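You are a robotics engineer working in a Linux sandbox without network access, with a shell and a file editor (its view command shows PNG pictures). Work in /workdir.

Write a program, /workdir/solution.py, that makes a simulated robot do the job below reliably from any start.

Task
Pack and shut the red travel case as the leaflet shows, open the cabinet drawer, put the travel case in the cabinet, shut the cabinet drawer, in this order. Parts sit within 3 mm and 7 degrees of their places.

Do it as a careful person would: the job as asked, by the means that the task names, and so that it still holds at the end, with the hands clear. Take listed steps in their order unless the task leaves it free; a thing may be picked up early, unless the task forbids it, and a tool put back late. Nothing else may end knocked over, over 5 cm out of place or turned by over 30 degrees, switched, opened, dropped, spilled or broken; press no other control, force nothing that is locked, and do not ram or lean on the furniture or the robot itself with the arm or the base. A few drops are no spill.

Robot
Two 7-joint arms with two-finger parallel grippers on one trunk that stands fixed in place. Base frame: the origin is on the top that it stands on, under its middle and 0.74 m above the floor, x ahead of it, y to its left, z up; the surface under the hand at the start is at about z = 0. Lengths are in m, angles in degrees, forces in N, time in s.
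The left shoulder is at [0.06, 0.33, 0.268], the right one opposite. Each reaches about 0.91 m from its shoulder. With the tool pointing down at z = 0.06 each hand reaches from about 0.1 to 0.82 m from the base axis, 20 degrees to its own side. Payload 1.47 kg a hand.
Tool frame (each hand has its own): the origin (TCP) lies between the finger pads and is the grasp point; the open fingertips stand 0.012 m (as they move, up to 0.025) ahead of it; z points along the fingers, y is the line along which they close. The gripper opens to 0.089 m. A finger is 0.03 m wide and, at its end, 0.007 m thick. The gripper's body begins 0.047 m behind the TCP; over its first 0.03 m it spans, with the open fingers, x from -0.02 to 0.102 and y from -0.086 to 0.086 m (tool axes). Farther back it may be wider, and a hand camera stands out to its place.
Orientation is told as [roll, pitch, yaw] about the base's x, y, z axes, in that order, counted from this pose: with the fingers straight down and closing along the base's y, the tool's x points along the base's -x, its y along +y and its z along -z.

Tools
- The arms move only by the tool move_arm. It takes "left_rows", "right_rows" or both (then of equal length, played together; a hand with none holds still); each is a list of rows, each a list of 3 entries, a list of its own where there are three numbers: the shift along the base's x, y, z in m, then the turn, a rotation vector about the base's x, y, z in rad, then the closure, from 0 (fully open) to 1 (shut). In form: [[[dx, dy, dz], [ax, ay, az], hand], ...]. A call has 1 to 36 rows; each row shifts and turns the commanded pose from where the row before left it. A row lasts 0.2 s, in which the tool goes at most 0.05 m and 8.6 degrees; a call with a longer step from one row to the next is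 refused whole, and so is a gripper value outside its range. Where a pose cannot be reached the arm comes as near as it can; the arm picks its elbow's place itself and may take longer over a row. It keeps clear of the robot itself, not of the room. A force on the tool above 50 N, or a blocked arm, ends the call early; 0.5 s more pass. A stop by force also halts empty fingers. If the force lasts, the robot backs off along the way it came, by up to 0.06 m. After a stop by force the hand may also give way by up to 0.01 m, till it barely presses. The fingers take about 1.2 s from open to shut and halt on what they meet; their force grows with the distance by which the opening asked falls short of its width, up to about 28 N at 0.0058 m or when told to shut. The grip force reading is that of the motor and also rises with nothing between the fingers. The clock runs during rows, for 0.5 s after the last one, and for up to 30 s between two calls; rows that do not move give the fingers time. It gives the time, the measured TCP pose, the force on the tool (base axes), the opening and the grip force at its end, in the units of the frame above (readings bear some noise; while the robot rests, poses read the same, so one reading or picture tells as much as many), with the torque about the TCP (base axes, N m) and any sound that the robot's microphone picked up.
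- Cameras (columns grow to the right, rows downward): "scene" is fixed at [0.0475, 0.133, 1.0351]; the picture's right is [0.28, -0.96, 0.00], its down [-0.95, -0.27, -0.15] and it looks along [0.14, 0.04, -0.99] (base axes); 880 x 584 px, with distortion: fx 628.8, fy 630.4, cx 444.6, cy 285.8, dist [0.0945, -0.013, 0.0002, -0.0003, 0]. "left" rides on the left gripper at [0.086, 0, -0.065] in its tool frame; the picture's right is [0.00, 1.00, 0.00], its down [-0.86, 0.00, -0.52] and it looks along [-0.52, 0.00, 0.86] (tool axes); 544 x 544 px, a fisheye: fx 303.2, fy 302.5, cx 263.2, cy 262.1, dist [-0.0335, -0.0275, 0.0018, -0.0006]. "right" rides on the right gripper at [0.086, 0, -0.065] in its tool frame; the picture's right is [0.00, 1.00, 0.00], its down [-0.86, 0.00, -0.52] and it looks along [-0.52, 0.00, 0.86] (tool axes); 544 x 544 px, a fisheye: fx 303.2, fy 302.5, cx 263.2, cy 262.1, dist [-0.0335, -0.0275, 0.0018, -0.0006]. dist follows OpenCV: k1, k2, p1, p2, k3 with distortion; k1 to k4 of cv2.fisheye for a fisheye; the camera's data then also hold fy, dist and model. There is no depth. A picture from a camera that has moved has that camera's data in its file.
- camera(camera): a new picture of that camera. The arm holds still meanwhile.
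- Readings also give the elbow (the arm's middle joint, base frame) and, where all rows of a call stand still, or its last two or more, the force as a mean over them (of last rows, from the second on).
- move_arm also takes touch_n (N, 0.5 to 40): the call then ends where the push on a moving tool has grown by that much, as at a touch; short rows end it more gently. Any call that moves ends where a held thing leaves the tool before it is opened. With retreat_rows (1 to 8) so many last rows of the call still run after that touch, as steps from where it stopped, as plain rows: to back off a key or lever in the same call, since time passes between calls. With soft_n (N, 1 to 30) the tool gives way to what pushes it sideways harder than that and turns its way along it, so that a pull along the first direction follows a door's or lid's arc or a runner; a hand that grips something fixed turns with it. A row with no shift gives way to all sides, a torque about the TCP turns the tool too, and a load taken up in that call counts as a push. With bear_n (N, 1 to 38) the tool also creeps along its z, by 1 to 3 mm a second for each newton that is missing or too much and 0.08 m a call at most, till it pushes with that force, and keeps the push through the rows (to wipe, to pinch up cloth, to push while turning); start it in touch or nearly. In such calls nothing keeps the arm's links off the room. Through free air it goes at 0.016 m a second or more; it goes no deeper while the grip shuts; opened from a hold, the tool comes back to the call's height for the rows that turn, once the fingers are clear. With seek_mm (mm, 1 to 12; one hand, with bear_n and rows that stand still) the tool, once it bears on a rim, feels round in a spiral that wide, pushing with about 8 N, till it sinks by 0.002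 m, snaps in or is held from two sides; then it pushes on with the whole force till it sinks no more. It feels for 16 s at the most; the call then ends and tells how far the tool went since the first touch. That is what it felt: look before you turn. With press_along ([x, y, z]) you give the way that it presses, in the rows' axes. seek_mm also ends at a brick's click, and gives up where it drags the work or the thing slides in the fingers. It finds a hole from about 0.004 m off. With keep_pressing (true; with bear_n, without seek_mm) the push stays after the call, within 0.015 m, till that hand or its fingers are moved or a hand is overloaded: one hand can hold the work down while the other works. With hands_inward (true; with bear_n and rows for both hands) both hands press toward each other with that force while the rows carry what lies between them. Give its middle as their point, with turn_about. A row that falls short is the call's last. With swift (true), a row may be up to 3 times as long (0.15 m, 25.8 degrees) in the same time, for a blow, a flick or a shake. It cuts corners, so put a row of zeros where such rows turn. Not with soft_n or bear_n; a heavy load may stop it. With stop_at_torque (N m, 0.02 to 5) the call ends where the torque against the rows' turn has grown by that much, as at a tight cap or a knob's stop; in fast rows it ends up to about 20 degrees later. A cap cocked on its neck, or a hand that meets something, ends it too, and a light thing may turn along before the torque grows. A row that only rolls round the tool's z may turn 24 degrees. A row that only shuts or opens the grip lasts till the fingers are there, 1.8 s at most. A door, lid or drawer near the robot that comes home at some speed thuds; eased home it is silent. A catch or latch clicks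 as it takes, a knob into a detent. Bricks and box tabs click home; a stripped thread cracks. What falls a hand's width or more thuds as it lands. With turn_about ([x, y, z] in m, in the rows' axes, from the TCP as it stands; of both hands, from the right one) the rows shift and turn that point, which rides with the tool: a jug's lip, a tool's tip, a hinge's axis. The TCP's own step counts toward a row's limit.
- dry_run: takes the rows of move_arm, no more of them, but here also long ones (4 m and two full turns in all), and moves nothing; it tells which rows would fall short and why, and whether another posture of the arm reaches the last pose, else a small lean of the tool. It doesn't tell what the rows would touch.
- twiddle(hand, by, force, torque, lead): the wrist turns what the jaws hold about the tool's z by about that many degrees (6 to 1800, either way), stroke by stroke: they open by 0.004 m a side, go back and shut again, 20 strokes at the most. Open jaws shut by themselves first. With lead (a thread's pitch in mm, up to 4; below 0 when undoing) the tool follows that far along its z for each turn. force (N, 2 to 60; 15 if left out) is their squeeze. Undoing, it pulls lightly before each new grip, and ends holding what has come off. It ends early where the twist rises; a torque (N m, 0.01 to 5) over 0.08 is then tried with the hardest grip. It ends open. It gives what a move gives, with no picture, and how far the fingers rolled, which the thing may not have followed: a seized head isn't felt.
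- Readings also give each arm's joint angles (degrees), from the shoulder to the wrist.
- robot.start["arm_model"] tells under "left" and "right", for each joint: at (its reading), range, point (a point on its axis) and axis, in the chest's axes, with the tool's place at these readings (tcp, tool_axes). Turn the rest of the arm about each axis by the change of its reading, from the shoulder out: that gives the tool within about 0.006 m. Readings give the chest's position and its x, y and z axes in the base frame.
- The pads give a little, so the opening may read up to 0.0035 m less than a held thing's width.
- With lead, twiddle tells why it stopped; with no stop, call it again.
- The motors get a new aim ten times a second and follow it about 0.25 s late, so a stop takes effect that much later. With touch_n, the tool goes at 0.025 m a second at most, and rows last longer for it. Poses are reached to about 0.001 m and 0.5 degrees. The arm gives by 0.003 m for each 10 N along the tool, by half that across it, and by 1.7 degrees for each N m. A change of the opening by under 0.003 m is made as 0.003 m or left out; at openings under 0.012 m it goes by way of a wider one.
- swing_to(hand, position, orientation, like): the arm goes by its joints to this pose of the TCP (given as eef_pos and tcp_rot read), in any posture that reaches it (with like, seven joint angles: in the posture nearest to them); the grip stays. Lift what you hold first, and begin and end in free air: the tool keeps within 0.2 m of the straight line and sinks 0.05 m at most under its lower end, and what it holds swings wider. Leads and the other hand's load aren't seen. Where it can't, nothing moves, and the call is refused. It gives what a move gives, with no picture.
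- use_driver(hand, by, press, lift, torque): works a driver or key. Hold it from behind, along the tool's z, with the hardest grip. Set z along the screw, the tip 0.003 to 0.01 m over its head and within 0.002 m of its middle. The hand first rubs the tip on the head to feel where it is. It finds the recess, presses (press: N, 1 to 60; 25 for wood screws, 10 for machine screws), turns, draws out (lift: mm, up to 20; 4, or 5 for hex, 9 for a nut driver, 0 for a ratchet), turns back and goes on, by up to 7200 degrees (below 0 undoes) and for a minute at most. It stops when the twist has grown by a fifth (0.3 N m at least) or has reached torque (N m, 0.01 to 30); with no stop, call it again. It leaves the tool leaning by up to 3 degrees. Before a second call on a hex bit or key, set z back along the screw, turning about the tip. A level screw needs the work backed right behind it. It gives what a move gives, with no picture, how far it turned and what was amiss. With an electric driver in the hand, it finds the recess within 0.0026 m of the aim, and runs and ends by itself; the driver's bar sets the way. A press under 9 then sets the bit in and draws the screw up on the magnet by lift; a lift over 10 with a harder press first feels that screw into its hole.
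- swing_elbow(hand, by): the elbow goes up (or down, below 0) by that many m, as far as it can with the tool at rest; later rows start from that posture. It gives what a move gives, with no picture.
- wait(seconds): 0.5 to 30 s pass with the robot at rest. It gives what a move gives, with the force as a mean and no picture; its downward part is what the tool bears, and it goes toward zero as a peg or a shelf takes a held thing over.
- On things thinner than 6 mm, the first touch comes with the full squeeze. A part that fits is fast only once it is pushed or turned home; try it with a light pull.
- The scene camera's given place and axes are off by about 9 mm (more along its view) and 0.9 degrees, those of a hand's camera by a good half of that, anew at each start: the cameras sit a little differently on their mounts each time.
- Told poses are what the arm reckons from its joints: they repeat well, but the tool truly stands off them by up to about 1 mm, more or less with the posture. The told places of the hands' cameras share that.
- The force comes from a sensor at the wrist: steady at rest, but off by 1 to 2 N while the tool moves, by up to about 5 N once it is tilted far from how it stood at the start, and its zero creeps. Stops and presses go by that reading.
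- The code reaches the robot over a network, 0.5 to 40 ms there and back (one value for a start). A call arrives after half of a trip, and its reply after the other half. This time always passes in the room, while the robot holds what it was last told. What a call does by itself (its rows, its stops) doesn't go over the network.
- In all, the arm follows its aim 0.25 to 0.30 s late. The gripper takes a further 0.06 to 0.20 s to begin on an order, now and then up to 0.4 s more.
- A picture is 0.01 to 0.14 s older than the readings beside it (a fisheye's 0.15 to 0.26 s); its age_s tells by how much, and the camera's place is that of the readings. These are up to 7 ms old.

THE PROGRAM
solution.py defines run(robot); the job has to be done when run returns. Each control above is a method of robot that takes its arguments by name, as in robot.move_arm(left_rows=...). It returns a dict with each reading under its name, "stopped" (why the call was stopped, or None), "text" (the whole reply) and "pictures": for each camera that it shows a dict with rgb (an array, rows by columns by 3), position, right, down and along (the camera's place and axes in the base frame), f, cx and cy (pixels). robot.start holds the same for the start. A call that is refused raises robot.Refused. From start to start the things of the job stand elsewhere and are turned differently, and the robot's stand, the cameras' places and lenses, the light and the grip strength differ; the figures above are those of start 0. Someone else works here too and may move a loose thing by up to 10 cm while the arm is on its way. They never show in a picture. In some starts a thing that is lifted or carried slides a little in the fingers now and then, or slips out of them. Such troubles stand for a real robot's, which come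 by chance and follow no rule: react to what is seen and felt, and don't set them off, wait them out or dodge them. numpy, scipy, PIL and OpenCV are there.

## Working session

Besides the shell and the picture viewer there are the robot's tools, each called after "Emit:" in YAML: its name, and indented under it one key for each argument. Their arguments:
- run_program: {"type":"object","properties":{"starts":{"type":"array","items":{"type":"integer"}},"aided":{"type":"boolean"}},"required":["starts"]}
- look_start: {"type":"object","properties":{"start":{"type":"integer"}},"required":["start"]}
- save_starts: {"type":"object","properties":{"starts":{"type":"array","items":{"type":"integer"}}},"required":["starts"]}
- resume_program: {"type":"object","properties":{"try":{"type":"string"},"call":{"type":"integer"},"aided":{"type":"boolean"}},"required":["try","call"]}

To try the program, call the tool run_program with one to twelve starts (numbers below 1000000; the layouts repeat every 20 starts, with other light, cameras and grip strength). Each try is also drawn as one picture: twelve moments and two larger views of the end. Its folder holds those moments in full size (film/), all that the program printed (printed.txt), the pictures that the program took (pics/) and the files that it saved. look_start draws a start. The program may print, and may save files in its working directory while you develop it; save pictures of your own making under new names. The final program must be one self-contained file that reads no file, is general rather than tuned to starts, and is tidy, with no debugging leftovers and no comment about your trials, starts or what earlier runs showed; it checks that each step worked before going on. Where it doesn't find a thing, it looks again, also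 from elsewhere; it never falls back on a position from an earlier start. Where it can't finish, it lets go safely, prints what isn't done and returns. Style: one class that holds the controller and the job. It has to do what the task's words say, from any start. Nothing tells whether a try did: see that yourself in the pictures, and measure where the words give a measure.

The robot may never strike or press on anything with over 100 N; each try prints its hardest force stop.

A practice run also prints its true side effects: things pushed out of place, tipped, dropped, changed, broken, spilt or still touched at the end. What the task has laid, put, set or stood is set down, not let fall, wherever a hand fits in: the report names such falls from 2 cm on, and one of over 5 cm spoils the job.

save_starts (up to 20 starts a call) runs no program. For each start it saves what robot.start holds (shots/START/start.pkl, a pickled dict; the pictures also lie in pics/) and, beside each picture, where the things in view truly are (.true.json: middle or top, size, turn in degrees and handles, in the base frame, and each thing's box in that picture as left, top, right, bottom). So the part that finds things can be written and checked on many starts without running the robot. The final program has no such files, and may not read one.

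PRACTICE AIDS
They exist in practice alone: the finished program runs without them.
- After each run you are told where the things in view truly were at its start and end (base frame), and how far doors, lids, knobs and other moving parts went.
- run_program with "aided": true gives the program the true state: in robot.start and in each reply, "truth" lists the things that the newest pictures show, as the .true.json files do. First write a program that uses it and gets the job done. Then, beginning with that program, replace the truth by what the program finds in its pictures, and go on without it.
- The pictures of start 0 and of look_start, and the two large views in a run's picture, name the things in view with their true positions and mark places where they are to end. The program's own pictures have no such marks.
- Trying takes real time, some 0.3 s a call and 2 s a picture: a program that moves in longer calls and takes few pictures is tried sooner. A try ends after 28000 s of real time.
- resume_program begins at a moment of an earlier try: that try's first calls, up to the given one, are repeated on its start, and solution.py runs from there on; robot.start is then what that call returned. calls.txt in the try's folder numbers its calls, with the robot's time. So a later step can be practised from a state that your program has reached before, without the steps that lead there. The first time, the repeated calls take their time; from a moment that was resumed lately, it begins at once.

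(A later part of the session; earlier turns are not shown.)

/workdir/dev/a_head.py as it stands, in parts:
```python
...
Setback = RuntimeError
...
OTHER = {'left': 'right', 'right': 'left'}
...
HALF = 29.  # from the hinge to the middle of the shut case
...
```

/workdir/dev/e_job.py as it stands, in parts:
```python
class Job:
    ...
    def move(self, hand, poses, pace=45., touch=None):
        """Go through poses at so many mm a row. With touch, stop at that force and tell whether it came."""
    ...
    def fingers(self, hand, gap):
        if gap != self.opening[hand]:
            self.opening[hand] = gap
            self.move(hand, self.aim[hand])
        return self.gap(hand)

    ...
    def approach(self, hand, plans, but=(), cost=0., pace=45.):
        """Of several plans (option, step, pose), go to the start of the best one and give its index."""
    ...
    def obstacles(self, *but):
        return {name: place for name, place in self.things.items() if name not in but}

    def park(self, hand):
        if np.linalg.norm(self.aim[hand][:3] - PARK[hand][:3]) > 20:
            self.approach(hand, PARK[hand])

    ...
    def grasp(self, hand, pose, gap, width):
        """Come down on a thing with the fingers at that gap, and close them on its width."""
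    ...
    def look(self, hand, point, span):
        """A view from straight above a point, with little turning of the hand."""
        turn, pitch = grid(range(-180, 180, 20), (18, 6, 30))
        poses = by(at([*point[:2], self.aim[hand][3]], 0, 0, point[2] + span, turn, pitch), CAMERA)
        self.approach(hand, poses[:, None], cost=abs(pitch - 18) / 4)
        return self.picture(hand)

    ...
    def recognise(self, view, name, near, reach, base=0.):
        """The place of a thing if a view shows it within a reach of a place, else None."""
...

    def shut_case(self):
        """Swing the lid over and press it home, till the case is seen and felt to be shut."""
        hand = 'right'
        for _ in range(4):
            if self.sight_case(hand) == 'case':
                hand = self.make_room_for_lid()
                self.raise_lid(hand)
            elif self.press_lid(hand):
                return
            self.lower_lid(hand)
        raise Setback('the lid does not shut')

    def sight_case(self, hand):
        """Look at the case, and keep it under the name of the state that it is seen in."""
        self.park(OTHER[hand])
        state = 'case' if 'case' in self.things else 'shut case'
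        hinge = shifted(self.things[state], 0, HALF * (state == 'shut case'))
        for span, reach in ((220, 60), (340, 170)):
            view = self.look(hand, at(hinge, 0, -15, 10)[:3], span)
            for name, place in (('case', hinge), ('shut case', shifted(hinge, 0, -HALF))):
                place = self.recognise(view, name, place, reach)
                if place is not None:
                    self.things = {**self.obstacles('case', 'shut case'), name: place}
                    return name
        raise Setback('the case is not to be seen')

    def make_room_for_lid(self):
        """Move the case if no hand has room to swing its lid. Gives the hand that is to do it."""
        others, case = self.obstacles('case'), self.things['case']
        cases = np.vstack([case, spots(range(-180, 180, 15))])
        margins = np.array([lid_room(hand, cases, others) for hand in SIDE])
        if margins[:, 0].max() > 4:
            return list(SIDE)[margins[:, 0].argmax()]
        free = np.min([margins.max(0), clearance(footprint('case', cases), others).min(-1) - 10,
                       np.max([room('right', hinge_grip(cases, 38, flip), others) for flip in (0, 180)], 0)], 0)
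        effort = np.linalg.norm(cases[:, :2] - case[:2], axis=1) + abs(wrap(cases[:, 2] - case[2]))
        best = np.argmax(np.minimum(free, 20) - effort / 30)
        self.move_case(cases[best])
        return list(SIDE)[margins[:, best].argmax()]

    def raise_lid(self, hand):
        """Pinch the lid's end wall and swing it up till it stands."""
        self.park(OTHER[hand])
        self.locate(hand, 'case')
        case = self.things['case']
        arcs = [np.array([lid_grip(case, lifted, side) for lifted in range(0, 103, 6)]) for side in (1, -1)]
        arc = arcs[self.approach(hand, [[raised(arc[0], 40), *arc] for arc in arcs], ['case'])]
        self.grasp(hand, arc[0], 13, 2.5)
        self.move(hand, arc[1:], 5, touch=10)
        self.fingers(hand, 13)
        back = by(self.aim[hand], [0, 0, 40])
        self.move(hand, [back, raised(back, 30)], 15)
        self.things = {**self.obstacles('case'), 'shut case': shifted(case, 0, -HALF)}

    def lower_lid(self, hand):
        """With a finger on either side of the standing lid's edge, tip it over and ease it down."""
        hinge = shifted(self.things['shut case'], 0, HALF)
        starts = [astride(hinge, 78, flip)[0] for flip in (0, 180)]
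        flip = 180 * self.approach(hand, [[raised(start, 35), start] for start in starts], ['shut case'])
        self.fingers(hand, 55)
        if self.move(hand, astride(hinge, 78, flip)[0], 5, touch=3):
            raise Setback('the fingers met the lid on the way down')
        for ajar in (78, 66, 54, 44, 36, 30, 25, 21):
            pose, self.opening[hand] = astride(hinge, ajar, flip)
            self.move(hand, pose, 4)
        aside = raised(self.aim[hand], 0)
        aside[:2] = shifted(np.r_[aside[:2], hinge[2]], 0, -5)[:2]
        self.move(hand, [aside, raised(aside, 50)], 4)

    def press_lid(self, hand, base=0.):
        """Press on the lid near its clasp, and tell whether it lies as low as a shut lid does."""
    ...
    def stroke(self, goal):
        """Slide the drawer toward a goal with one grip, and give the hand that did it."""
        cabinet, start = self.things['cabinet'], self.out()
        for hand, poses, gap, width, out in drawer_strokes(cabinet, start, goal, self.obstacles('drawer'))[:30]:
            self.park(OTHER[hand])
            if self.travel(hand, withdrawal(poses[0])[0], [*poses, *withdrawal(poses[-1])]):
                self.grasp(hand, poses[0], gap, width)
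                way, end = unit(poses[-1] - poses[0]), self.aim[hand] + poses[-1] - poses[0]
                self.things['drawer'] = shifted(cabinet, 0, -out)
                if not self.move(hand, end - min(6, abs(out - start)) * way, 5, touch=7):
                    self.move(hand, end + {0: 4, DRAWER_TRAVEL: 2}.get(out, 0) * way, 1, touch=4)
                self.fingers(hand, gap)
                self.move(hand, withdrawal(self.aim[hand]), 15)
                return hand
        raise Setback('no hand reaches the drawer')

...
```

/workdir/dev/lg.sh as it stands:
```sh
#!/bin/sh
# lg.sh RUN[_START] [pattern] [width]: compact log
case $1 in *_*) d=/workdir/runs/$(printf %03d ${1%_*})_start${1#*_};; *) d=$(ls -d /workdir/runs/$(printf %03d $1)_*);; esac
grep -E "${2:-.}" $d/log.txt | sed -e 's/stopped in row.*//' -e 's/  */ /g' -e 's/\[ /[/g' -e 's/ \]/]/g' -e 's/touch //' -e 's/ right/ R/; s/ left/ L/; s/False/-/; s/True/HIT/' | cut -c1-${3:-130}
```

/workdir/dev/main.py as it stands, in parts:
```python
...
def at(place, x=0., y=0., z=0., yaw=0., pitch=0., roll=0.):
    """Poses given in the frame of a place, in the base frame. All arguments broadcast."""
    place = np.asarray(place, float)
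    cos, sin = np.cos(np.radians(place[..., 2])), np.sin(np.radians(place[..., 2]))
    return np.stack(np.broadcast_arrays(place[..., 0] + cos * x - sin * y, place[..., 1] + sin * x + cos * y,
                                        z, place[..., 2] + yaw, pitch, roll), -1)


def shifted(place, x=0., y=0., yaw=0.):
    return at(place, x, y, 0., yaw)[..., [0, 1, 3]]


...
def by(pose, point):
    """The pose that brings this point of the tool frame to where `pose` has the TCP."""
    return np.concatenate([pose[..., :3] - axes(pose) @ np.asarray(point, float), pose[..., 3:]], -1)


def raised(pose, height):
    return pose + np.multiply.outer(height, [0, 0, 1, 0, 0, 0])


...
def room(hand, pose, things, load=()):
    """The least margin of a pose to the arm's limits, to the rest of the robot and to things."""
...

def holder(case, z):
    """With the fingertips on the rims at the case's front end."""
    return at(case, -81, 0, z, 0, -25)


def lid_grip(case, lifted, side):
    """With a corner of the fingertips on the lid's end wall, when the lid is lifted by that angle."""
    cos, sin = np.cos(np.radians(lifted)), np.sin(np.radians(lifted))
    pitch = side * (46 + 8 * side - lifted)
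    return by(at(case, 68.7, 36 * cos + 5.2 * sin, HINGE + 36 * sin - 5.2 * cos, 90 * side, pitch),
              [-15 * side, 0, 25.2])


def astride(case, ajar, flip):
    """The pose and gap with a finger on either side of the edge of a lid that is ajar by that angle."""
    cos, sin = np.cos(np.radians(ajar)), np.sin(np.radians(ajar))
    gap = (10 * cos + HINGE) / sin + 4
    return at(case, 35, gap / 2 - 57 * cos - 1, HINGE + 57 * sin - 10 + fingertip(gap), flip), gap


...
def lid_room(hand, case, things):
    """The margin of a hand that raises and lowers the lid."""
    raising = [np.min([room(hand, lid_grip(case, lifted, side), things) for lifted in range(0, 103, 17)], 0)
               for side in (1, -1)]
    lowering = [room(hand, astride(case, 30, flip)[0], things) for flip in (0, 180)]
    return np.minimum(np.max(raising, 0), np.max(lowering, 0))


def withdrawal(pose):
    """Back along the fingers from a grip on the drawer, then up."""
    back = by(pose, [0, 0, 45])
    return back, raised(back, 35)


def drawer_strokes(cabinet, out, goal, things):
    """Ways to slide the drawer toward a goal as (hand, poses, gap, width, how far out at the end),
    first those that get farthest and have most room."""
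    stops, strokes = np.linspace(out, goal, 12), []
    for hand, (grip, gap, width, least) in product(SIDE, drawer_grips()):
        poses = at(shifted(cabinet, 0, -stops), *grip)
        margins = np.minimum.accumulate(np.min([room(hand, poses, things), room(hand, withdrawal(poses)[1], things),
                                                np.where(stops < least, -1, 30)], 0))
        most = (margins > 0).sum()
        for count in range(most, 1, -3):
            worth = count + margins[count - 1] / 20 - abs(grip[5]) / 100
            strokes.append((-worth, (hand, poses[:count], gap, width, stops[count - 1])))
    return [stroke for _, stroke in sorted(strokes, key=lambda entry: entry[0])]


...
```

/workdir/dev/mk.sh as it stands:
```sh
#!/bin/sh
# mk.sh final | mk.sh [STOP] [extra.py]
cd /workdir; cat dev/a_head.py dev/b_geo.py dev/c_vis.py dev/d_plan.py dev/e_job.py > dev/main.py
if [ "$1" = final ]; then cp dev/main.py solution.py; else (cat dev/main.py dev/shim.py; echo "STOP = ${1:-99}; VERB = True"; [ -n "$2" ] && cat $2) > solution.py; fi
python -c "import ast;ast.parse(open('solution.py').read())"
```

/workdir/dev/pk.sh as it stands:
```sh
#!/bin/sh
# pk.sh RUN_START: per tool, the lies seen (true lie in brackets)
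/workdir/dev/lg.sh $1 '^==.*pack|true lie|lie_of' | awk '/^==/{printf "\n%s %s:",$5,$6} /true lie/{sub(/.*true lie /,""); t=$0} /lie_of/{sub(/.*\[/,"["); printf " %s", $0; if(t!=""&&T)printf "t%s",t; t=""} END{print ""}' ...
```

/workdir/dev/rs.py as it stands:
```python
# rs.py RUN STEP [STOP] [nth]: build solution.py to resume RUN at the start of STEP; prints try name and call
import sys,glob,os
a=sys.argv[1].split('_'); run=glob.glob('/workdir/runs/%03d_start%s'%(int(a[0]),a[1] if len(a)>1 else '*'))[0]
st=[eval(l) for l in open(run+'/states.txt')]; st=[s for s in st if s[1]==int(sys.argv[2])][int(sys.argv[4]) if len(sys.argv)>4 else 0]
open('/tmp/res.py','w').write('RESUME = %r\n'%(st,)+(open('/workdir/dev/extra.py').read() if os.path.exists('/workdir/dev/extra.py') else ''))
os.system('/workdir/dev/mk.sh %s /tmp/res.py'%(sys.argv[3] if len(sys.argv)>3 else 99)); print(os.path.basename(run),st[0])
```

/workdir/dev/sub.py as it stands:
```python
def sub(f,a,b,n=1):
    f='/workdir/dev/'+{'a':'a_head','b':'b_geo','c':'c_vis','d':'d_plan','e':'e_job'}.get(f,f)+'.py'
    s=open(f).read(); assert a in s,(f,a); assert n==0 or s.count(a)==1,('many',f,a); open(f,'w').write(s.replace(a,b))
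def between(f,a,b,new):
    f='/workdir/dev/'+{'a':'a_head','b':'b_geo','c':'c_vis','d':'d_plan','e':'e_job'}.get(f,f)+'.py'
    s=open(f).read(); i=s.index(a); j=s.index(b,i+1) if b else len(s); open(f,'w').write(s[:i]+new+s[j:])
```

Emit:
resume_program:
  try: "036_start0"
  call: 461
  aided: true

```text
start 0: the program ran to its end; ended at 1013 s after 283 calls; force stops 0; side effects: none; picture: runs/037_start0/film.png
truly, at the start (base frame, m): travel case middle [0.162, 0.135, 0.007], turned 154.0 degrees; knurled cuticle pusher middle [0.143, -0.052, 0.02], turned -118.0 degrees; brass ear pick middle [0.228, -0.097, 0.02], turned -118.0 degrees; pocket nail file middle [0.172, -0.067, 0.02], turned -118.0 degrees; fingernail clipper middle [0.115, -0.037, 0.021], turned -118.0 degrees; slant tweezers middle [0.256, -0.112, 0.021], turned -118.0 degrees; toenail clipper middle [0.2, -0.082, 0.022], turned -118.0 degrees; cabinet drawer middle [0.366, 0.438, 0.034], slid to 0.0 (shut 0.0, open 0.135); manicure leaflet middle [0.57, 0.03, 0.133], turned -88.0 degrees; one drawer cabinet middle [0.394, 0.429, 0.046], turned -108.0 degrees; toenail clipper elastic middle [0.188, 0.139, 0.008], slid to -0.0 (shut 0.0, open 0.004); slant tweezers elastic middle [0.181, 0.124, 0.007], slid to -0.0 (shut 0.0, open 0.004); fingernail clipper elastic middle [0.174, 0.11, 0.007], slid to -0.0 (shut 0.0, open 0.004); pocket nail file elastic middle [0.163, 0.088, 0.009], slid to -0.0 (shut 0.0, open 0.004); brass ear pick elastic middle [0.156, 0.073, 0.009], slid to -0.0 (shut 0.0, open 0.004); knurled cuticle pusher elastic middle [0.149, 0.058, 0.009], slid to -0.0 (shut 0.0, open 0.004)
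truly, at the end (base frame, m): travel case middle [0.292, 0.111, 0.007], turned -132.0 degrees; knurled cuticle pusher middle [0.333, 0.102, 0.058], turned -132.0 degrees; brass ear pick middle [0.332, 0.102, 0.041], turned -132.0 degrees; pocket nail file middle [0.333, 0.105, 0.026], turned -132.0 degrees; fingernail clipper middle [0.318, 0.116, 0.008], turned -132.0 degrees; slant tweezers middle [0.307, 0.128, 0.007], turned -132.0 degrees; toenail clipper middle [0.294, 0.139, 0.009], turned -132.0 degrees; cabinet drawer middle [0.366, 0.438, 0.034], slid to 0.0 (shut 0.0, open 0.135); knurled cuticle pusher elastic middle [0.334, 0.103, 0.059], slid to 0.0003 (shut 0.0, open 0.004); travel case lid middle [0.322, 0.084, 0.041], turned to 94.5 degrees (shut 0.0, open 180.0); brass ear pick elastic middle [0.333, 0.103, 0.042], slid to 0.0003 (shut 0.0, open 0.004); pocket nail file elastic middle [0.332, 0.105, 0.026], slid to 0.0002 (shut 0.0, open 0.004); toenail clipper elastic middle [0.295, 0.138, 0.008], slid to 0.0005 (shut 0.0, open 0.004); slant tweezers elastic middle [0.307, 0.127, 0.008], slid to 0.0005 (shut 0.0, open 0.004); fingernail clipper elastic middle [0.319, 0.116, 0.008], slid to 0.0003 (shut 0.0, open 0.004); tool rest middle [0.244, -0.073, 0.009], turned -118.0 degrees
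truly, parts that move: cabinet drawer slides from 0 (shut) to 135 (open) mm: 0 at the start, 0 to 0 on the way, 0 at the end; toenail clipper elastic slides from 0 (shut) to 4 (open) mm: -0 at the start, -0 to 0.6 on the way, 0.5 at the end; slant tweezers elastic slides from 0 (shut) to 4 (open) mm: -0 at the start, -0 to 0.5 on the way, 0.5 at the end; fingernail clipper elastic slides from 0 (shut) to 4 (open) mm: -0 at the start, -0 to 0.4 on the way, 0.3 at the end; pocket nail file elastic slides from 0 (shut) to 4 (open) mm: -0 at the start, -0 to 0.3 on the way, 0.2 at the end; brass ear pick elastic slides from 0 (shut) to 4 (open) mm: -0 at the start, -0 to 0.3 on the way, 0.3 at the end; knurled cuticle pusher elastic slides from 0 (shut) to 4 (open) mm: -0 at the start, -0 to 0.3 on the way, 0.3 at the end; travel case lid turns from 0 (shut) to 180 (open) degrees: 180 at the start, 78.2 to 181 on the way, 94.5 at the end
shut the case: the right arm stopped: out of reach
shut the case: the case is not to be seen
shut the case: the case is not to be seen
shut the case: the case is not to be seen
Not done: shut the case, clear the drawer's way, open the drawer, put the case in the drawer, shut the drawer, tidy up
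```

```bash
cd /workdir && dev/pk.sh 37 1; dev/lg.sh 37 . | grep -v -E 'elbow|match|pic|fit ca|dry' | sed -n '1,12p'; echo ...;  dev/lg.sh 37 . | sed -n '/== 11/,$p' | grep -v -E 'elbow|pic|fit ca|dry|match ca' | head -50
```

```text
nail file: [25.2 14.1 3.5]t[26.5 13.8 4.] [15.2 16. 3.5]t[14.6 15.6 4.] [2.4 14.3 0.5]t[3.1 13.7 1.] [-22.8 13.5 0.]t[-22.6 13.1 0.]
fingernail clipper: [6.4 -12.3 0.]t[6.5 -12.1 0.] [-21.2 -12.3 0.]t[-21.3 -13.2 0.]
toenail clipper: [12. -46.5 2.5]t[12.6 -47.4 2.] [-23.2 -45.7 0.]t[-22.1 -46.5 0.]
tweezers call: [10. -29.2 0.]t[8.5 -30. 0.] [-20.4 -28.8 -0.5]t[-21.3 -28.9 0.] [-22.4 -28.8 0.]t[-23.4 -29.4 0.]
== 7 pack the nail file call 461 t=654 real 0
 true lie [26.5 13.8 4.]
 lie_of nail file [25.2 14.1 3.5]
 closed R [300.3 47.3 49.8 -129.6 -0.1 0.] gap 0.0 grip 20.6 F [-0.3 0. -0.4]
 L HIT [368.8 151.4 32. -129.5 -24.9 0.] off [0.4 -0.7 5.] F [-0.2 -0.6 0.8] gap 57.9 
 R - [300.4 47.4 39.2 -129.6 -0.2 0.] off [-0.5 0.6 0.1] F [0. -0.2 -0.1] gap 0.0 
 R HIT [300.3 47.8 35.7 -129.6 -0.1 0.] off [-0.6 1. 5.6] F [-0.2 -0.2 0.3] gap 0.0 
 drag None
 true lie [14.6 15.6 4.]
 lie_of nail file [15.2 16. 3.5]
 L HIT [368.2 152.1 32. -129.6 -25. 0.2] off [-0.2 -0. 5.] F [0.2 -0.3 1.1] gap 57.9 
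 R - [290.2 10.8 32.4 140.1 -0.1 0.] off [0.4 0.1 0.1] F [0.1 -0.1 0.] gap 24.0 
...
== 11 shut the case call 677 t=962 real 144
 sight_case case
 make_room_for_lid R
 R - [304. 13.3 37.2 140.4 -38. -0.1] off [0.8 0.4 -0.4] F [-0.4 0. -0.7] gap 12.9 
 closed R [303.9 13.2 37.2 140.4 -38. -0.1] gap 2.4 grip 25.1 F [-0.5 0.1 -0.4]
 R - [250.8 58.1 49.6 140. 62.6 0.] off [2.4 -0.3 2.] F [-0.6 -1.8 4.2] gap 2.4 
shut the case: the R arm stopped: out of reach
== 11 shut the case call 699 t=989 real 166
 match shut case [288.9 106.5 -134.7] d [5.8 -2.2 -5.] 0.08
 match shut case [291.6 107.9 -131.7] d [3. -1. -2.] 0.08
shut the case: the case is not to be seen
== 11 shut the case call 728 t=999 real 176
 match shut case [289.5 107. -134.7] d [5. -2. -5.] 0.08
 match shut case [292.2 108.7 -131.7] d [2. -1. -2.] 0.09
shut the case: the case is not to be seen
== 11 shut the case call 736 t=1006 real 181
 match shut case [288.8 107.7 -133.2] d [5. -3. -3.5] 0.07
 match shut case [292.2 108.7 -131.7] d [2. -1. -2.] 0.09
shut the case: the case is not to be seen
Not done: shut the case, clear the drawer's way, open the drawer, put the case in the drawer, shut the drawer, tidy up
```

```bash
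cd /workdir && python - <<'E'
exec(open('dev/sub.py').read())
between('d','def withdrawal(','def drawer_strokes(','')
sub('d','def holder(','''def withdrawal(pose, way):
    """From a grip back along the fingers, then up."""
    back = by(pose, [0, 0, way])
    return [back, raised(back, 35)]


def holder(''')
sub('d',"withdrawal(poses)[1]","withdrawal(poses, 45)[1]")
sub('e',"withdrawal(poses[0])[0], [*poses, *withdrawal(poses[-1])]","withdrawal(poses[0], 45)[0], [*poses, *withdrawal(poses[-1], 45)]")
sub('e',"withdrawal(self.aim[hand]), 15","withdrawal(self.aim[hand], 45), 15")
sub('d','''def astride(''','''def lid_arc(case, side, step):
    """The grips that raise the lid till it stands, and the two poses that leave it."""
    grips = [lid_grip(case, lifted, side) for lifted in range(0, 103, step)]
    return np.array(grips + withdrawal(grips[-1], 18))


def astride(''')
between('d',"    raising = [np.min([room(","    lowering = ","    raising = [room(hand, lid_arc(case, side, 17), things).min(0) for side in (1, -1)]\n")
between('e',"    def shut_case(","    def make_room_for_lid(",'''    def shut_case(self):
        """Swing the lid over and press it home, till the case is seen and felt to be shut."""
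        hand = 'right'
        for _ in range(4):
            seen = self.sight_case(hand)
            if seen == 'case':
                hand = self.make_room_for_lid()
                self.raise_lid(hand)
            elif seen and self.press_lid(hand):
                return
            self.lower_lid(hand)
        raise Setback('the lid does not shut')

    def sight_case(self, hand):
        """Look at the case and keep it under the name of the state that it is seen in. Gives that
        name, or None if it looks neither open nor shut, as when its lid stands."""
        self.park(OTHER[hand])
        state = 'case' if 'case' in self.things else 'shut case'
        hinge = shifted(self.things[state], 0, HALF * (state == 'shut case'))
        for span, reach in ((220, 60), (340, 170)):
            view = self.look(hand, at(hinge, 0, -15, 10)[:3], span)
            for name, place in (('case', hinge), ('shut case', shifted(hinge, 0, -HALF))):
                place = self.recognise(view, name, place, reach)
                if place is not None:
                    self.things = {**self.obstacles('case', 'shut case'), name: place}
                    return name
        if state == 'case':
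            raise Setback('the case is not to be seen')

''')
between('e',"        arcs = [np.array([lid_grip","    def lower_lid(",'''        arcs = [lid_arc(case, side, 6) for side in (1, -1)]
        arc = arcs[self.approach(hand, [[raised(arc[0], 40), *arc] for arc in arcs], ['case'])]
        self.grasp(hand, arc[0], 13, 2.5)
        self.things = {**self.obstacles('case'), 'shut case': shifted(case, 0, -HALF)}
        self.move(hand, arc[1:-2], 5, touch=10)
        self.fingers(hand, 13)
        self.move(hand, withdrawal(self.aim[hand], 18), 12)

''')
between('e',"        starts = [astride(hinge, 78","        for ajar in",'''        starts = at(hinge, 35, -3, 62, np.array([0, 180]))
        flip = 180 * self.approach(hand, np.stack([raised(starts, 50), starts], 1), ['shut case'])
        self.fingers(hand, 80)
        if self.move(hand, starts[flip // 180], 6, touch=3):
            raise Setback('the fingers met the lid on the way down')
        self.fingers(hand, 45)
''')
E
python dev/rs.py 37 11
```

```text
037_start0 677
```

Emit:
resume_program:
  try: "037_start0"
  call: 677
  aided: false

```text
start 0: the program ran to its end; ended at 1011 s after 59 calls; force stops 0; side effects: none; picture: runs/038_start0/film.png
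truly, at the start (base frame, m): travel case middle [0.162, 0.135, 0.007], turned 154.0 degrees; knurled cuticle pusher middle [0.143, -0.052, 0.02], turned -118.0 degrees; brass ear pick middle [0.228, -0.097, 0.02], turned -118.0 degrees; pocket nail file middle [0.172, -0.067, 0.02], turned -118.0 degrees; fingernail clipper middle [0.115, -0.037, 0.021], turned -118.0 degrees; slant tweezers middle [0.256, -0.112, 0.021], turned -118.0 degrees; toenail clipper middle [0.2, -0.082, 0.022], turned -118.0 degrees; cabinet drawer middle [0.366, 0.438, 0.034], slid to 0.0 (shut 0.0, open 0.135); manicure leaflet middle [0.57, 0.03, 0.133], turned -88.0 degrees; one drawer cabinet middle [0.394, 0.429, 0.046], turned -108.0 degrees; toenail clipper elastic middle [0.188, 0.139, 0.008], slid to -0.0 (shut 0.0, open 0.004); slant tweezers elastic middle [0.181, 0.124, 0.007], slid to -0.0 (shut 0.0, open 0.004); fingernail clipper elastic middle [0.174, 0.11, 0.007], slid to -0.0 (shut 0.0, open 0.004); pocket nail file elastic middle [0.163, 0.088, 0.009], slid to -0.0 (shut 0.0, open 0.004); brass ear pick elastic middle [0.156, 0.073, 0.009], slid to -0.0 (shut 0.0, open 0.004); knurled cuticle pusher elastic middle [0.149, 0.058, 0.009], slid to -0.0 (shut 0.0, open 0.004)
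truly, at the end (base frame, m): travel case middle [0.294, 0.111, 0.007], turned -130.0 degrees; knurled cuticle pusher middle [0.365, 0.08, 0.009], turned -134.0 degrees; brass ear pick middle [0.35, 0.09, 0.009], turned -129.0 degrees; pocket nail file middle [0.341, 0.102, 0.009], turned -130.0 degrees; fingernail clipper middle [0.32, 0.117, 0.008], turned -130.0 degrees; slant tweezers middle [0.309, 0.129, 0.007], turned -130.0 degrees; toenail clipper middle [0.295, 0.14, 0.009], turned -130.0 degrees; cabinet drawer middle [0.366, 0.438, 0.034], slid to 0.0 (shut 0.0, open 0.135); toenail clipper elastic middle [0.296, 0.138, 0.008], slid to 0.0005 (shut 0.0, open 0.004); slant tweezers elastic middle [0.309, 0.128, 0.008], slid to 0.0005 (shut 0.0, open 0.004); fingernail clipper elastic middle [0.321, 0.118, 0.008], slid to 0.0003 (shut 0.0, open 0.004); pocket nail file elastic middle [0.34, 0.102, 0.009], slid to 0.0003 (shut 0.0, open 0.004); brass ear pick elastic middle [0.352, 0.091, 0.009], slid to 0.0003 (shut 0.0, open 0.004); travel case lid middle [0.338, 0.075, 0.004], turned to 180.0 degrees (shut 0.0, open 180.0); knurled cuticle pusher elastic middle [0.365, 0.081, 0.009], slid to 0.0003 (shut 0.0, open 0.004); tool rest middle [0.244, -0.073, 0.009], turned -118.0 degrees
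truly, parts that move: cabinet drawer slides from 0 (shut) to 135 (open) mm: 0 at the start, 0 to 0 on the way, 0 at the end; toenail clipper elastic slides from 0 (shut) to 4 (open) mm: -0 at the start, -0 to 0.6 on the way, 0.5 at the end; slant tweezers elastic slides from 0 (shut) to 4 (open) mm: -0 at the start, -0 to 0.5 on the way, 0.5 at the end; fingernail clipper elastic slides from 0 (shut) to 4 (open) mm: -0 at the start, -0 to 0.4 on the way, 0.3 at the end; pocket nail file elastic slides from 0 (shut) to 4 (open) mm: -0 at the start, -0 to 0.3 on the way, 0.3 at the end; brass ear pick elastic slides from 0 (shut) to 4 (open) mm: -0 at the start, -0 to 0.3 on the way, 0.3 at the end; knurled cuticle pusher elastic slides from 0 (shut) to 4 (open) mm: -0 at the start, -0 to 0.3 on the way, 0.3 at the end; travel case lid turns from 0 (shut) to 180 (open) degrees: 180 at the start, 179.9 to 180 on the way, 180 at the end
shut the case: the right arm finds no way there
shut the case: the right arm finds no way there
shut the case: the right arm finds no way there
shut the case: the right arm finds no way there
Not done: shut the case, clear the drawer's way, open the drawer, put the case in the drawer, shut the drawer, tidy up
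```

```bash
cd /workdir && dev/lg.sh 38 . | grep -v -E 'elbow|pic|fit ca|dry|match ca' | head -60
```

```text
== 11 shut the case call 677 t=962 real 0
 sight_case case
 make_room_for_lid R
shut the case: the R arm finds no way there
== 11 shut the case call 693 t=976 real 14
 sight_case case
 make_room_for_lid R
shut the case: the R arm finds no way there
== 11 shut the case call 707 t=987 real 26
 sight_case case
 make_room_for_lid R
shut the case: the R arm finds no way there
== 11 shut the case call 722 t=999 real 39
 sight_case case
 make_room_for_lid R
shut the case: the R arm finds no way there
Not done: shut the case, clear the drawer's way, open the drawer, put the case in the drawer, shut the drawer, tidy up
```

```bash
cd /workdir && ls && ls dev && wc -l dev/[a-e]_*.py
```

```text
dev
pics
runs
shots
solution.py
start0
v
a_head.py
b_geo.py
base.py
c_vis.py
col.py
d_plan.py
e1.py
e10.py
e11.py
e12.py
e13.py
e14.py
e15.py
e16.py
e2.py
e3.py
e4.py
e5.py
e6.py
e7.py
e8.py
e9.py
e_job.py
fit1.py
inh.py
lay.py
lg.sh
main.py
mk.sh
pk.sh
plan0.py
plan1.py
rs.py
sh.py
shim.py
sub.py
t1.py
t2.py
t3.py
t4.py
t5.py
t6.py
t7.py
t8.py
vis.py
  122 dev/a_head.py
  148 dev/b_geo.py
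  155 dev/c_vis.py
  124 dev/d_plan.py
  678 dev/e_job.py
 1227 total
```

```bash
cd /workdir && cat dev/a_head.py dev/b_geo.py
```

```text
"""Pack the manicure set, shut its travel case and put the case away in the cabinet drawer.

Lengths are in mm and angles in degrees. A place is (x, y, yaw) on the table. A pose is
(x, y, z, yaw, pitch, roll) of a TCP: with all angles zero the fingers point down and the hand's
camera is on the side of the robot; a positive pitch raises the camera.
"""
from collections import namedtuple
from contextlib import contextmanager, suppress
from functools import partial
from itertools import product

import cv2
import numpy as np
from scipy.ndimage import gaussian_filter1d, map_coordinates
from scipy.optimize import least_squares
from scipy.spatial.transform import Rotation

Setback = RuntimeError

# ---------------------------------------------------------------------------------- the robot

SHOULDER = {'left': np.array([60., 330, 268]), 'right': np.array([60., -330, 268])}
OTHER = {'left': 'right', 'right': 'left'}
SIDE = {'left': 1, 'right': -1}
PARK = {'left': np.array([245., 680, 210, -118, 0, 0]), 'right': np.array([210., -610, 300, 118, 0, 0])}
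LOOKOUTS = [('right', 300, -170), ('left', 300, 250), ('right', 330, -400), ('left', 330, 470),
            ('right', 240, -60), ('left', 240, 100)]
COLUMNS = [(60, 330, 62), (60, -330, 62), (10, 0, 55)]  # x, y, radius
HAND_BALLS = np.array([[0, 0, 8, 17], [0, 42, -66, 30], [0, -42, -66, 30], [86, 0, -65, 21],
                       [0, 0, -120, 42], [0, 0, -180, 46], [0, 0, -247, 50]], float)  # x, y, z, radius
CAMERA = np.array([86., 0, -65])
SIGHT = np.array([-.309, 0, .951])  # the line of sight through the picture's free part
FULL_GAP = 88.8
FINGER = 7.  # thickness at the tip

# --------------------------------------------------------------------------------- the things

# The case's frame lies on the middle of its hinge, with y toward the lid. As the leaflet shows,
# each tool ends centred under the loop of its lane with its tip toward -x, the lid's tools first.
LOOP_X, LOOP_MOUTH = -22., -16.5
LID_FLOOR, BASE_FLOOR, RIM, HINGE, SHUT_HEIGHT = 6.7, 5., 13.4, 13.7, 27.5
HALF = 29.  # from the hinge to the middle of the shut case
RAIL_TOP = 18.
DRAWER_TRAVEL, DRAWER_FLOOR = 135., 23.5
BODY_PITCHES = (0, 12, 25)  # of a grip across the shut case

# lane: y in the case; berth: y on the rest; profile: (x, half width) from the tip to the rear;
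# grip and heel: x and height at which the fingertips hold and push the tool; feed: depth in the
# loop, first and last pitch and skew with which it is laid, so that the fingers clear the walls.
Tool = namedtuple('Tool', 'name lane floor berth length width height profile grip heel feed')
TOOLS = [
    Tool('cuticle pusher', 45.3, LID_FLOOR, -48, 80, 6, 4,
         [(-40, 1.2), (-35, 2.7), (-23, 1.2), (-17, 3), (24, 3), (27, 1.2), (34, 2), (40, .3)],
         (30, -.8), (24, 1.3), (19, -7, -2, -4.5)),
    Tool('ear pick', 28.8, LID_FLOOR, 48, 74, 5, 4,
         [(-37, .8), (-32, 2), (-29, .9), (-15, .9), (-9, 2.5), (36, 2.5), (37, 1.5)],
         (37.5, -1.8), (37, .5), (21, -7, -2.5, 0)),
    Tool('nail file', 12.3, LID_FLOOR, -16, 80, 9, 4,
         [(-40, .3), (-32, 3), (-25, 4), (-10, 4.4), (35, 4.6), (40, 2)],
         (41, -1), (39.5, .5), (20, -7.5, -2.5, 5)),
    Tool('fingernail clipper', -12.3, BASE_FLOOR, -80, 52, 10, 7,
         [(-26, 1.5), (-20, 3.2), (-10, 4.6), (0, 5), (26, 5)],
         (30, 2.7), (26, .8), (5, -10, -10, 0)),
    Tool('toenail clipper', -45.3, BASE_FLOOR, 16, 62, 12, 7,
         [(-31, 2), (-23, 4), (-12, 5.5), (0, 6), (31, 6)],
         (35, 2.7), (31, .8), (5, -8, -8, 0)),
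    Tool('tweezers', -28.8, BASE_FLOOR, 80, 78, 8, 5,
         [(-39, 1.8), (-30, 3.3), (-20, 4.1), (15, 4.1), (39, 1.3)],
         (22, -.6), (39, .5), (14, -6, -2, 0)),
]

# Boxes for keeping clear of things: half length along x, lowest y, highest y, top.
SOLIDS = {'case': [(70, -57, 57, 15)], 'shut case': [(70, -29, 29, 28)], 'rest': [(40, -100, 100, 25)],
          'cabinet': [(129, -94, 94, 92)], 'drawer': [(121, -89, 60, 77), (11, -118, -89, 55)]}


def rectangle(x0, x1, y0, y1):
    return np.array([[x0, y0], [x1, y0], [x1, y1], [x0, y1]], float)


def outline(corners, low, high, facing=1):
    """Stations (x, y, normal x, normal y, low z, high z) on the sides of a polygon."""
    stations = []
    for a, b in zip(corners, np.roll(corners, -1, 0)):
        length = np.linalg.norm(b - a)
        x, y = (b - a) / length
        stations += [[*(a + s * np.array([x, y])), facing * y, -facing * x, low, high]
                     for s in np.linspace(9, length - 9, 20 if length > 100 else 12)]
    return np.array(stations)


def leaflet_strip(up, columns, half, weight):
    """A level strip of the leaflet's leaning face, that far up from its lower edge."""
    y = .47 * up - 96.5
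    return Layer('pink', .88 * up, [rectangle(x - half, x + half, y - 5, y + 5) for x in columns], weight, 0)


# How things look from above: the cell of the finest search and layers of colour. A layer with a
# rim also asks that its colour ends at its polygons.
Layer = namedtuple('Layer', 'colour height polygons weight rim')
HALVES = [rectangle(-67.4, 67.4, 3.15, 54.2), rectangle(-67.4, 67.4, -54.2, -3.15)]
CABINET_TOP = rectangle(-126, 126, -91.5, 91.5)
PATTERNS = {
    'case': (1, [Layer('red', 11, HALVES, 1, 10), Layer('black', 10, [rectangle(-27, -17, -52, 52)], .3, 0)]),
    'shut case': (1, [Layer('red', 22, [rectangle(-69, 69, -27.5, 27.5)], 1, 10)]),
    'rest': (1, [Layer('brown', 6, [rectangle(-40, 40, -100, 100)], 1, 10),
                 Layer('blue', 22, [rectangle(-36, 36, 77, 83)], .3, 0)]),
    'cabinet': (2, [Layer('orange', 92, [CABINET_TOP], 1, 25)]),
    'drawer': (.5, [Layer('warm', 73, [rectangle(-110, 110, 0, 6)], 1, 0),
                    Layer('warm', 73, [rectangle(-110, 110, -6, 0)], -1, 0)]),
    'knob': (.5, [Layer('brass', 44, [rectangle(-11, 11, -6, 6)], 1, 4)]),
    'leaflet': (2, [leaflet_strip(up, (-133, 0, 133), 45, .25) for up in (48, 95, 172, 205)]
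                + [leaflet_strip(up, (0,), 200, -.3) for up in (8, 137)]
                + [leaflet_strip(up, (-200, -67, 67, 200), 8, -.3) for up in (72, 190)]),
}
PATTERNS.update({tool.name: (.4, [Layer('light', .7 * tool.height, [
    np.array(tool.profile + [(x, -y) for x, y in tool.profile[::-1]], float)], 1, 2)]) for tool in TOOLS})

# Sharp edges for exact fits: the colour that ends at them, and their stations.
EDGES = {'case': ('green', np.vstack([outline(half, 11.7, RIM, -1) for half in HALVES])),
         'cabinet': ('orange', np.array([s for s in outline(CABINET_TOP, 86, 92) if s[1] < 30]))}


# ----------------------------------------------------------------------------------- geometry

def at(place, x=0., y=0., z=0., yaw=0., pitch=0., roll=0.):
    """Poses given in the frame of a place, in the base frame. All arguments broadcast."""
    place = np.asarray(place, float)
    cos, sin = np.cos(np.radians(place[..., 2])), np.sin(np.radians(place[..., 2]))
    return np.stack(np.broadcast_arrays(place[..., 0] + cos * x - sin * y, place[..., 1] + sin * x + cos * y,
                                        z, place[..., 2] + yaw, pitch, roll), -1)


def shifted(place, x=0., y=0., yaw=0.):
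    return at(place, x, y, 0., yaw)[..., [0, 1, 3]]


def local(place, points):
    """x and y of points in the frame of a place."""
    cos, sin = np.cos(np.radians(place[..., 2])), np.sin(np.radians(place[..., 2]))
    x, y = points[..., 0] - place[..., 0], points[..., 1] - place[..., 1]
    return cos * x + sin * y, cos * y - sin * x


def axes(pose):
    turn = Rotation.from_euler('ZYX', pose[..., 3:].reshape(-1, 3), degrees=True)
    return (turn.as_matrix() * [-1, 1, -1]).reshape(pose.shape[:-1] + (3, 3))


def by(pose, point):
    """The pose that brings this point of the tool frame to where `pose` has the TCP."""
    return np.concatenate([pose[..., :3] - axes(pose) @ np.asarray(point, float), pose[..., 3:]], -1)


def raised(pose, height):
    return pose + np.multiply.outer(height, [0, 0, 1, 0, 0, 0])


def wrap(angle):
    return (angle + 180) % 360 - 180


def ramp(value, zero, one):
    return np.clip((value - zero) / (one - zero), 0, 1)


def dot(a, b):
    return (a * b).sum(-1)


def unit(vector):
    return vector / (np.linalg.norm(vector, axis=-1, keepdims=True) + 1e-9)


def grid(*values):
    """All combinations of the values, one array for each argument."""
    return np.array(list(product(*values)), float).T


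def fingertip(gap):
    """How far the fingertips stand ahead of the TCP."""
    return 25.2 - (gap - 18) ** 2 / 390


def footprint(name, place):
    """Points on the table around a thing."""
    half, y0, y1, _ = SOLIDS[name][0]
    x, y = grid(np.linspace(-half, half, 4), np.linspace(y0, y1, 4))
    return at(np.asarray(place)[..., None, :], x, y)[..., :3]


def distance(points, name, place):
    """From points to a thing; below zero inside it."""
    x, y = local(place, points)
    z = points[..., 2] + 0 * x
    if name == 'leaflet':
        return np.max([abs(x) - 210, z - 265, .47 * z - .88 * (y + 97)], 0)
    sides = np.array([[abs(x) - half, np.maximum(y0 - y, y - y1), z - top] for half, y0, y1, top in SOLIDS[name]])
    return (np.linalg.norm(np.maximum(sides, 0), axis=1) + np.minimum(sides.max(1), 0)).min(0)


def clearance(points, things, columns=COLUMNS):
    """From points to the nearest of these things and the robot's columns."""
    shoulder = 15 * ramp(points[..., 2], 110, 150)
    return np.min([np.hypot(points[..., 0] - x, points[..., 1] - y) - radius - shoulder for x, y, radius in columns]
                  + [distance(points, name, place) for name, place in things.items()], 0)


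def hand_clearance(pose, things, load=(), columns=()):
    """From a hand and the points that it holds (tool frame) to the nearest thing or column."""
    balls = np.array([*HAND_BALLS, *([*point, 0] for point in load)])
    centres = pose[..., None, :3] + np.einsum('...ij,kj->...ki', axes(pose), balls[:, :3])
    return (clearance(centres, things, columns) - balls[:, 3]).min(-1)


def posture(hand, pose):
    """With the elbow up: the wrist from the shoulder, the wrist's bend, and the last joint's angle."""
    frame = axes(pose)
    ahead = frame[..., 2]
    flange = pose[..., :3] - 246.7 * ahead - SHOULDER[hand]
    forearm = flange * [1, 1, 0]
    for _ in range(5):
        outward = unit(forearm - dot(forearm, ahead)[..., None] * ahead)
        wrist = flange - 76 * outward
        span = np.linalg.norm(wrist, axis=-1, keepdims=True)
        rise = np.arcsin(unit(wrist)[..., 2:]) + np.arccos(np.clip((span ** 2 - 34786) / (595.4 * span), -1, 1))
        elbow = 297.7 * (np.cos(rise) * unit(wrist * [1, 1, 0]) + np.sin(rise) * [0, 0, 1])
        forearm = unit(wrist - elbow) - [0, 0, .2]
    bend = np.arccos(np.clip(dot(unit(forearm), ahead), -1, 1))
    twist = np.arctan2(-dot(outward, frame[..., 1]), dot(outward, frame[..., 0]))
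    return wrist, np.degrees(bend), np.degrees(twist)


def room(hand, pose, things, load=()):
    """The least margin of a pose to the arm's limits, to the rest of the robot and to things."""
    wrist, bend, twist = posture(hand, pose)
    span = np.linalg.norm(wrist, axis=-1)
    columns = COLUMNS + [(*SHOULDER[OTHER[hand]][:2], 77)]
    return np.min([span - 140, 635 - span, 2 * (bend - 10), 2 * (165 - bend), 2 * (172 - abs(twist)),
                   hand_clearance(pose, things, load, columns),
                   clearance(wrist + SHOULDER[hand], things, columns) - 52], 0)


def bearing(hand, points):
    return np.degrees(np.arctan2(points[..., 1] - SHOULDER[hand][1], points[..., 0] - SHOULDER[hand][0]))


def winding(hand, pose):
    """A pose's angles with the yaw told from the shoulder, on the branch that the last joint takes."""
    twist = posture(hand, pose)[2]
    return np.r_[twist + wrap(bearing(hand, pose) - pose[3] - 180 - twist), pose[4:]]


def routes(hand, start, goal):
    """Ways that rise from one pose, go level and sink to another, with their costs: dearer if they
    go higher or lower than the higher end, are bowed, or turn first or last instead of on the way."""
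    first, last = winding(hand, start), winding(hand, goal)
    way = goal[:2] - start[:2]
    steps = np.linspace(0, 1, int(max(np.linalg.norm(way) / 40, abs(last - first).max() / 7.5)) + 2)[:, None]
    timings = [(steps, steps, 0), (np.vstack([0 * steps, steps]), np.vstack([steps, 1 + 0 * steps]), 2),
               (np.vstack([steps, 1 + 0 * steps]), np.vstack([0 * steps, steps]), 2)]
    low, high = sorted((start[2], goal[2]))
    heights = np.r_[high + np.array([0, 15, 35, 70, 120, 190, 270]), np.arange(low, high - 30, 50)]
    for height, bow, (gone, turned, cost) in product(heights, (0, 100, -100), timings):
        points = start[:2] + gone * way + bow * np.sin(np.pi * gone) * unit(way[::-1] * [-1, 1])
        angles = first + turned * (last - first)
        angles[:, 0] = bearing(hand, points) - angles[:, 0] - 180
        up, down = (raised(end, np.arange(45, height - end[2], 45)) for end in (start, goal))
        yield (np.vstack([up, np.c_[points, np.full(len(points), height), angles], down[::-1]]),
               cost + abs(height - high) / 40 + abs(bow) / 30)
```

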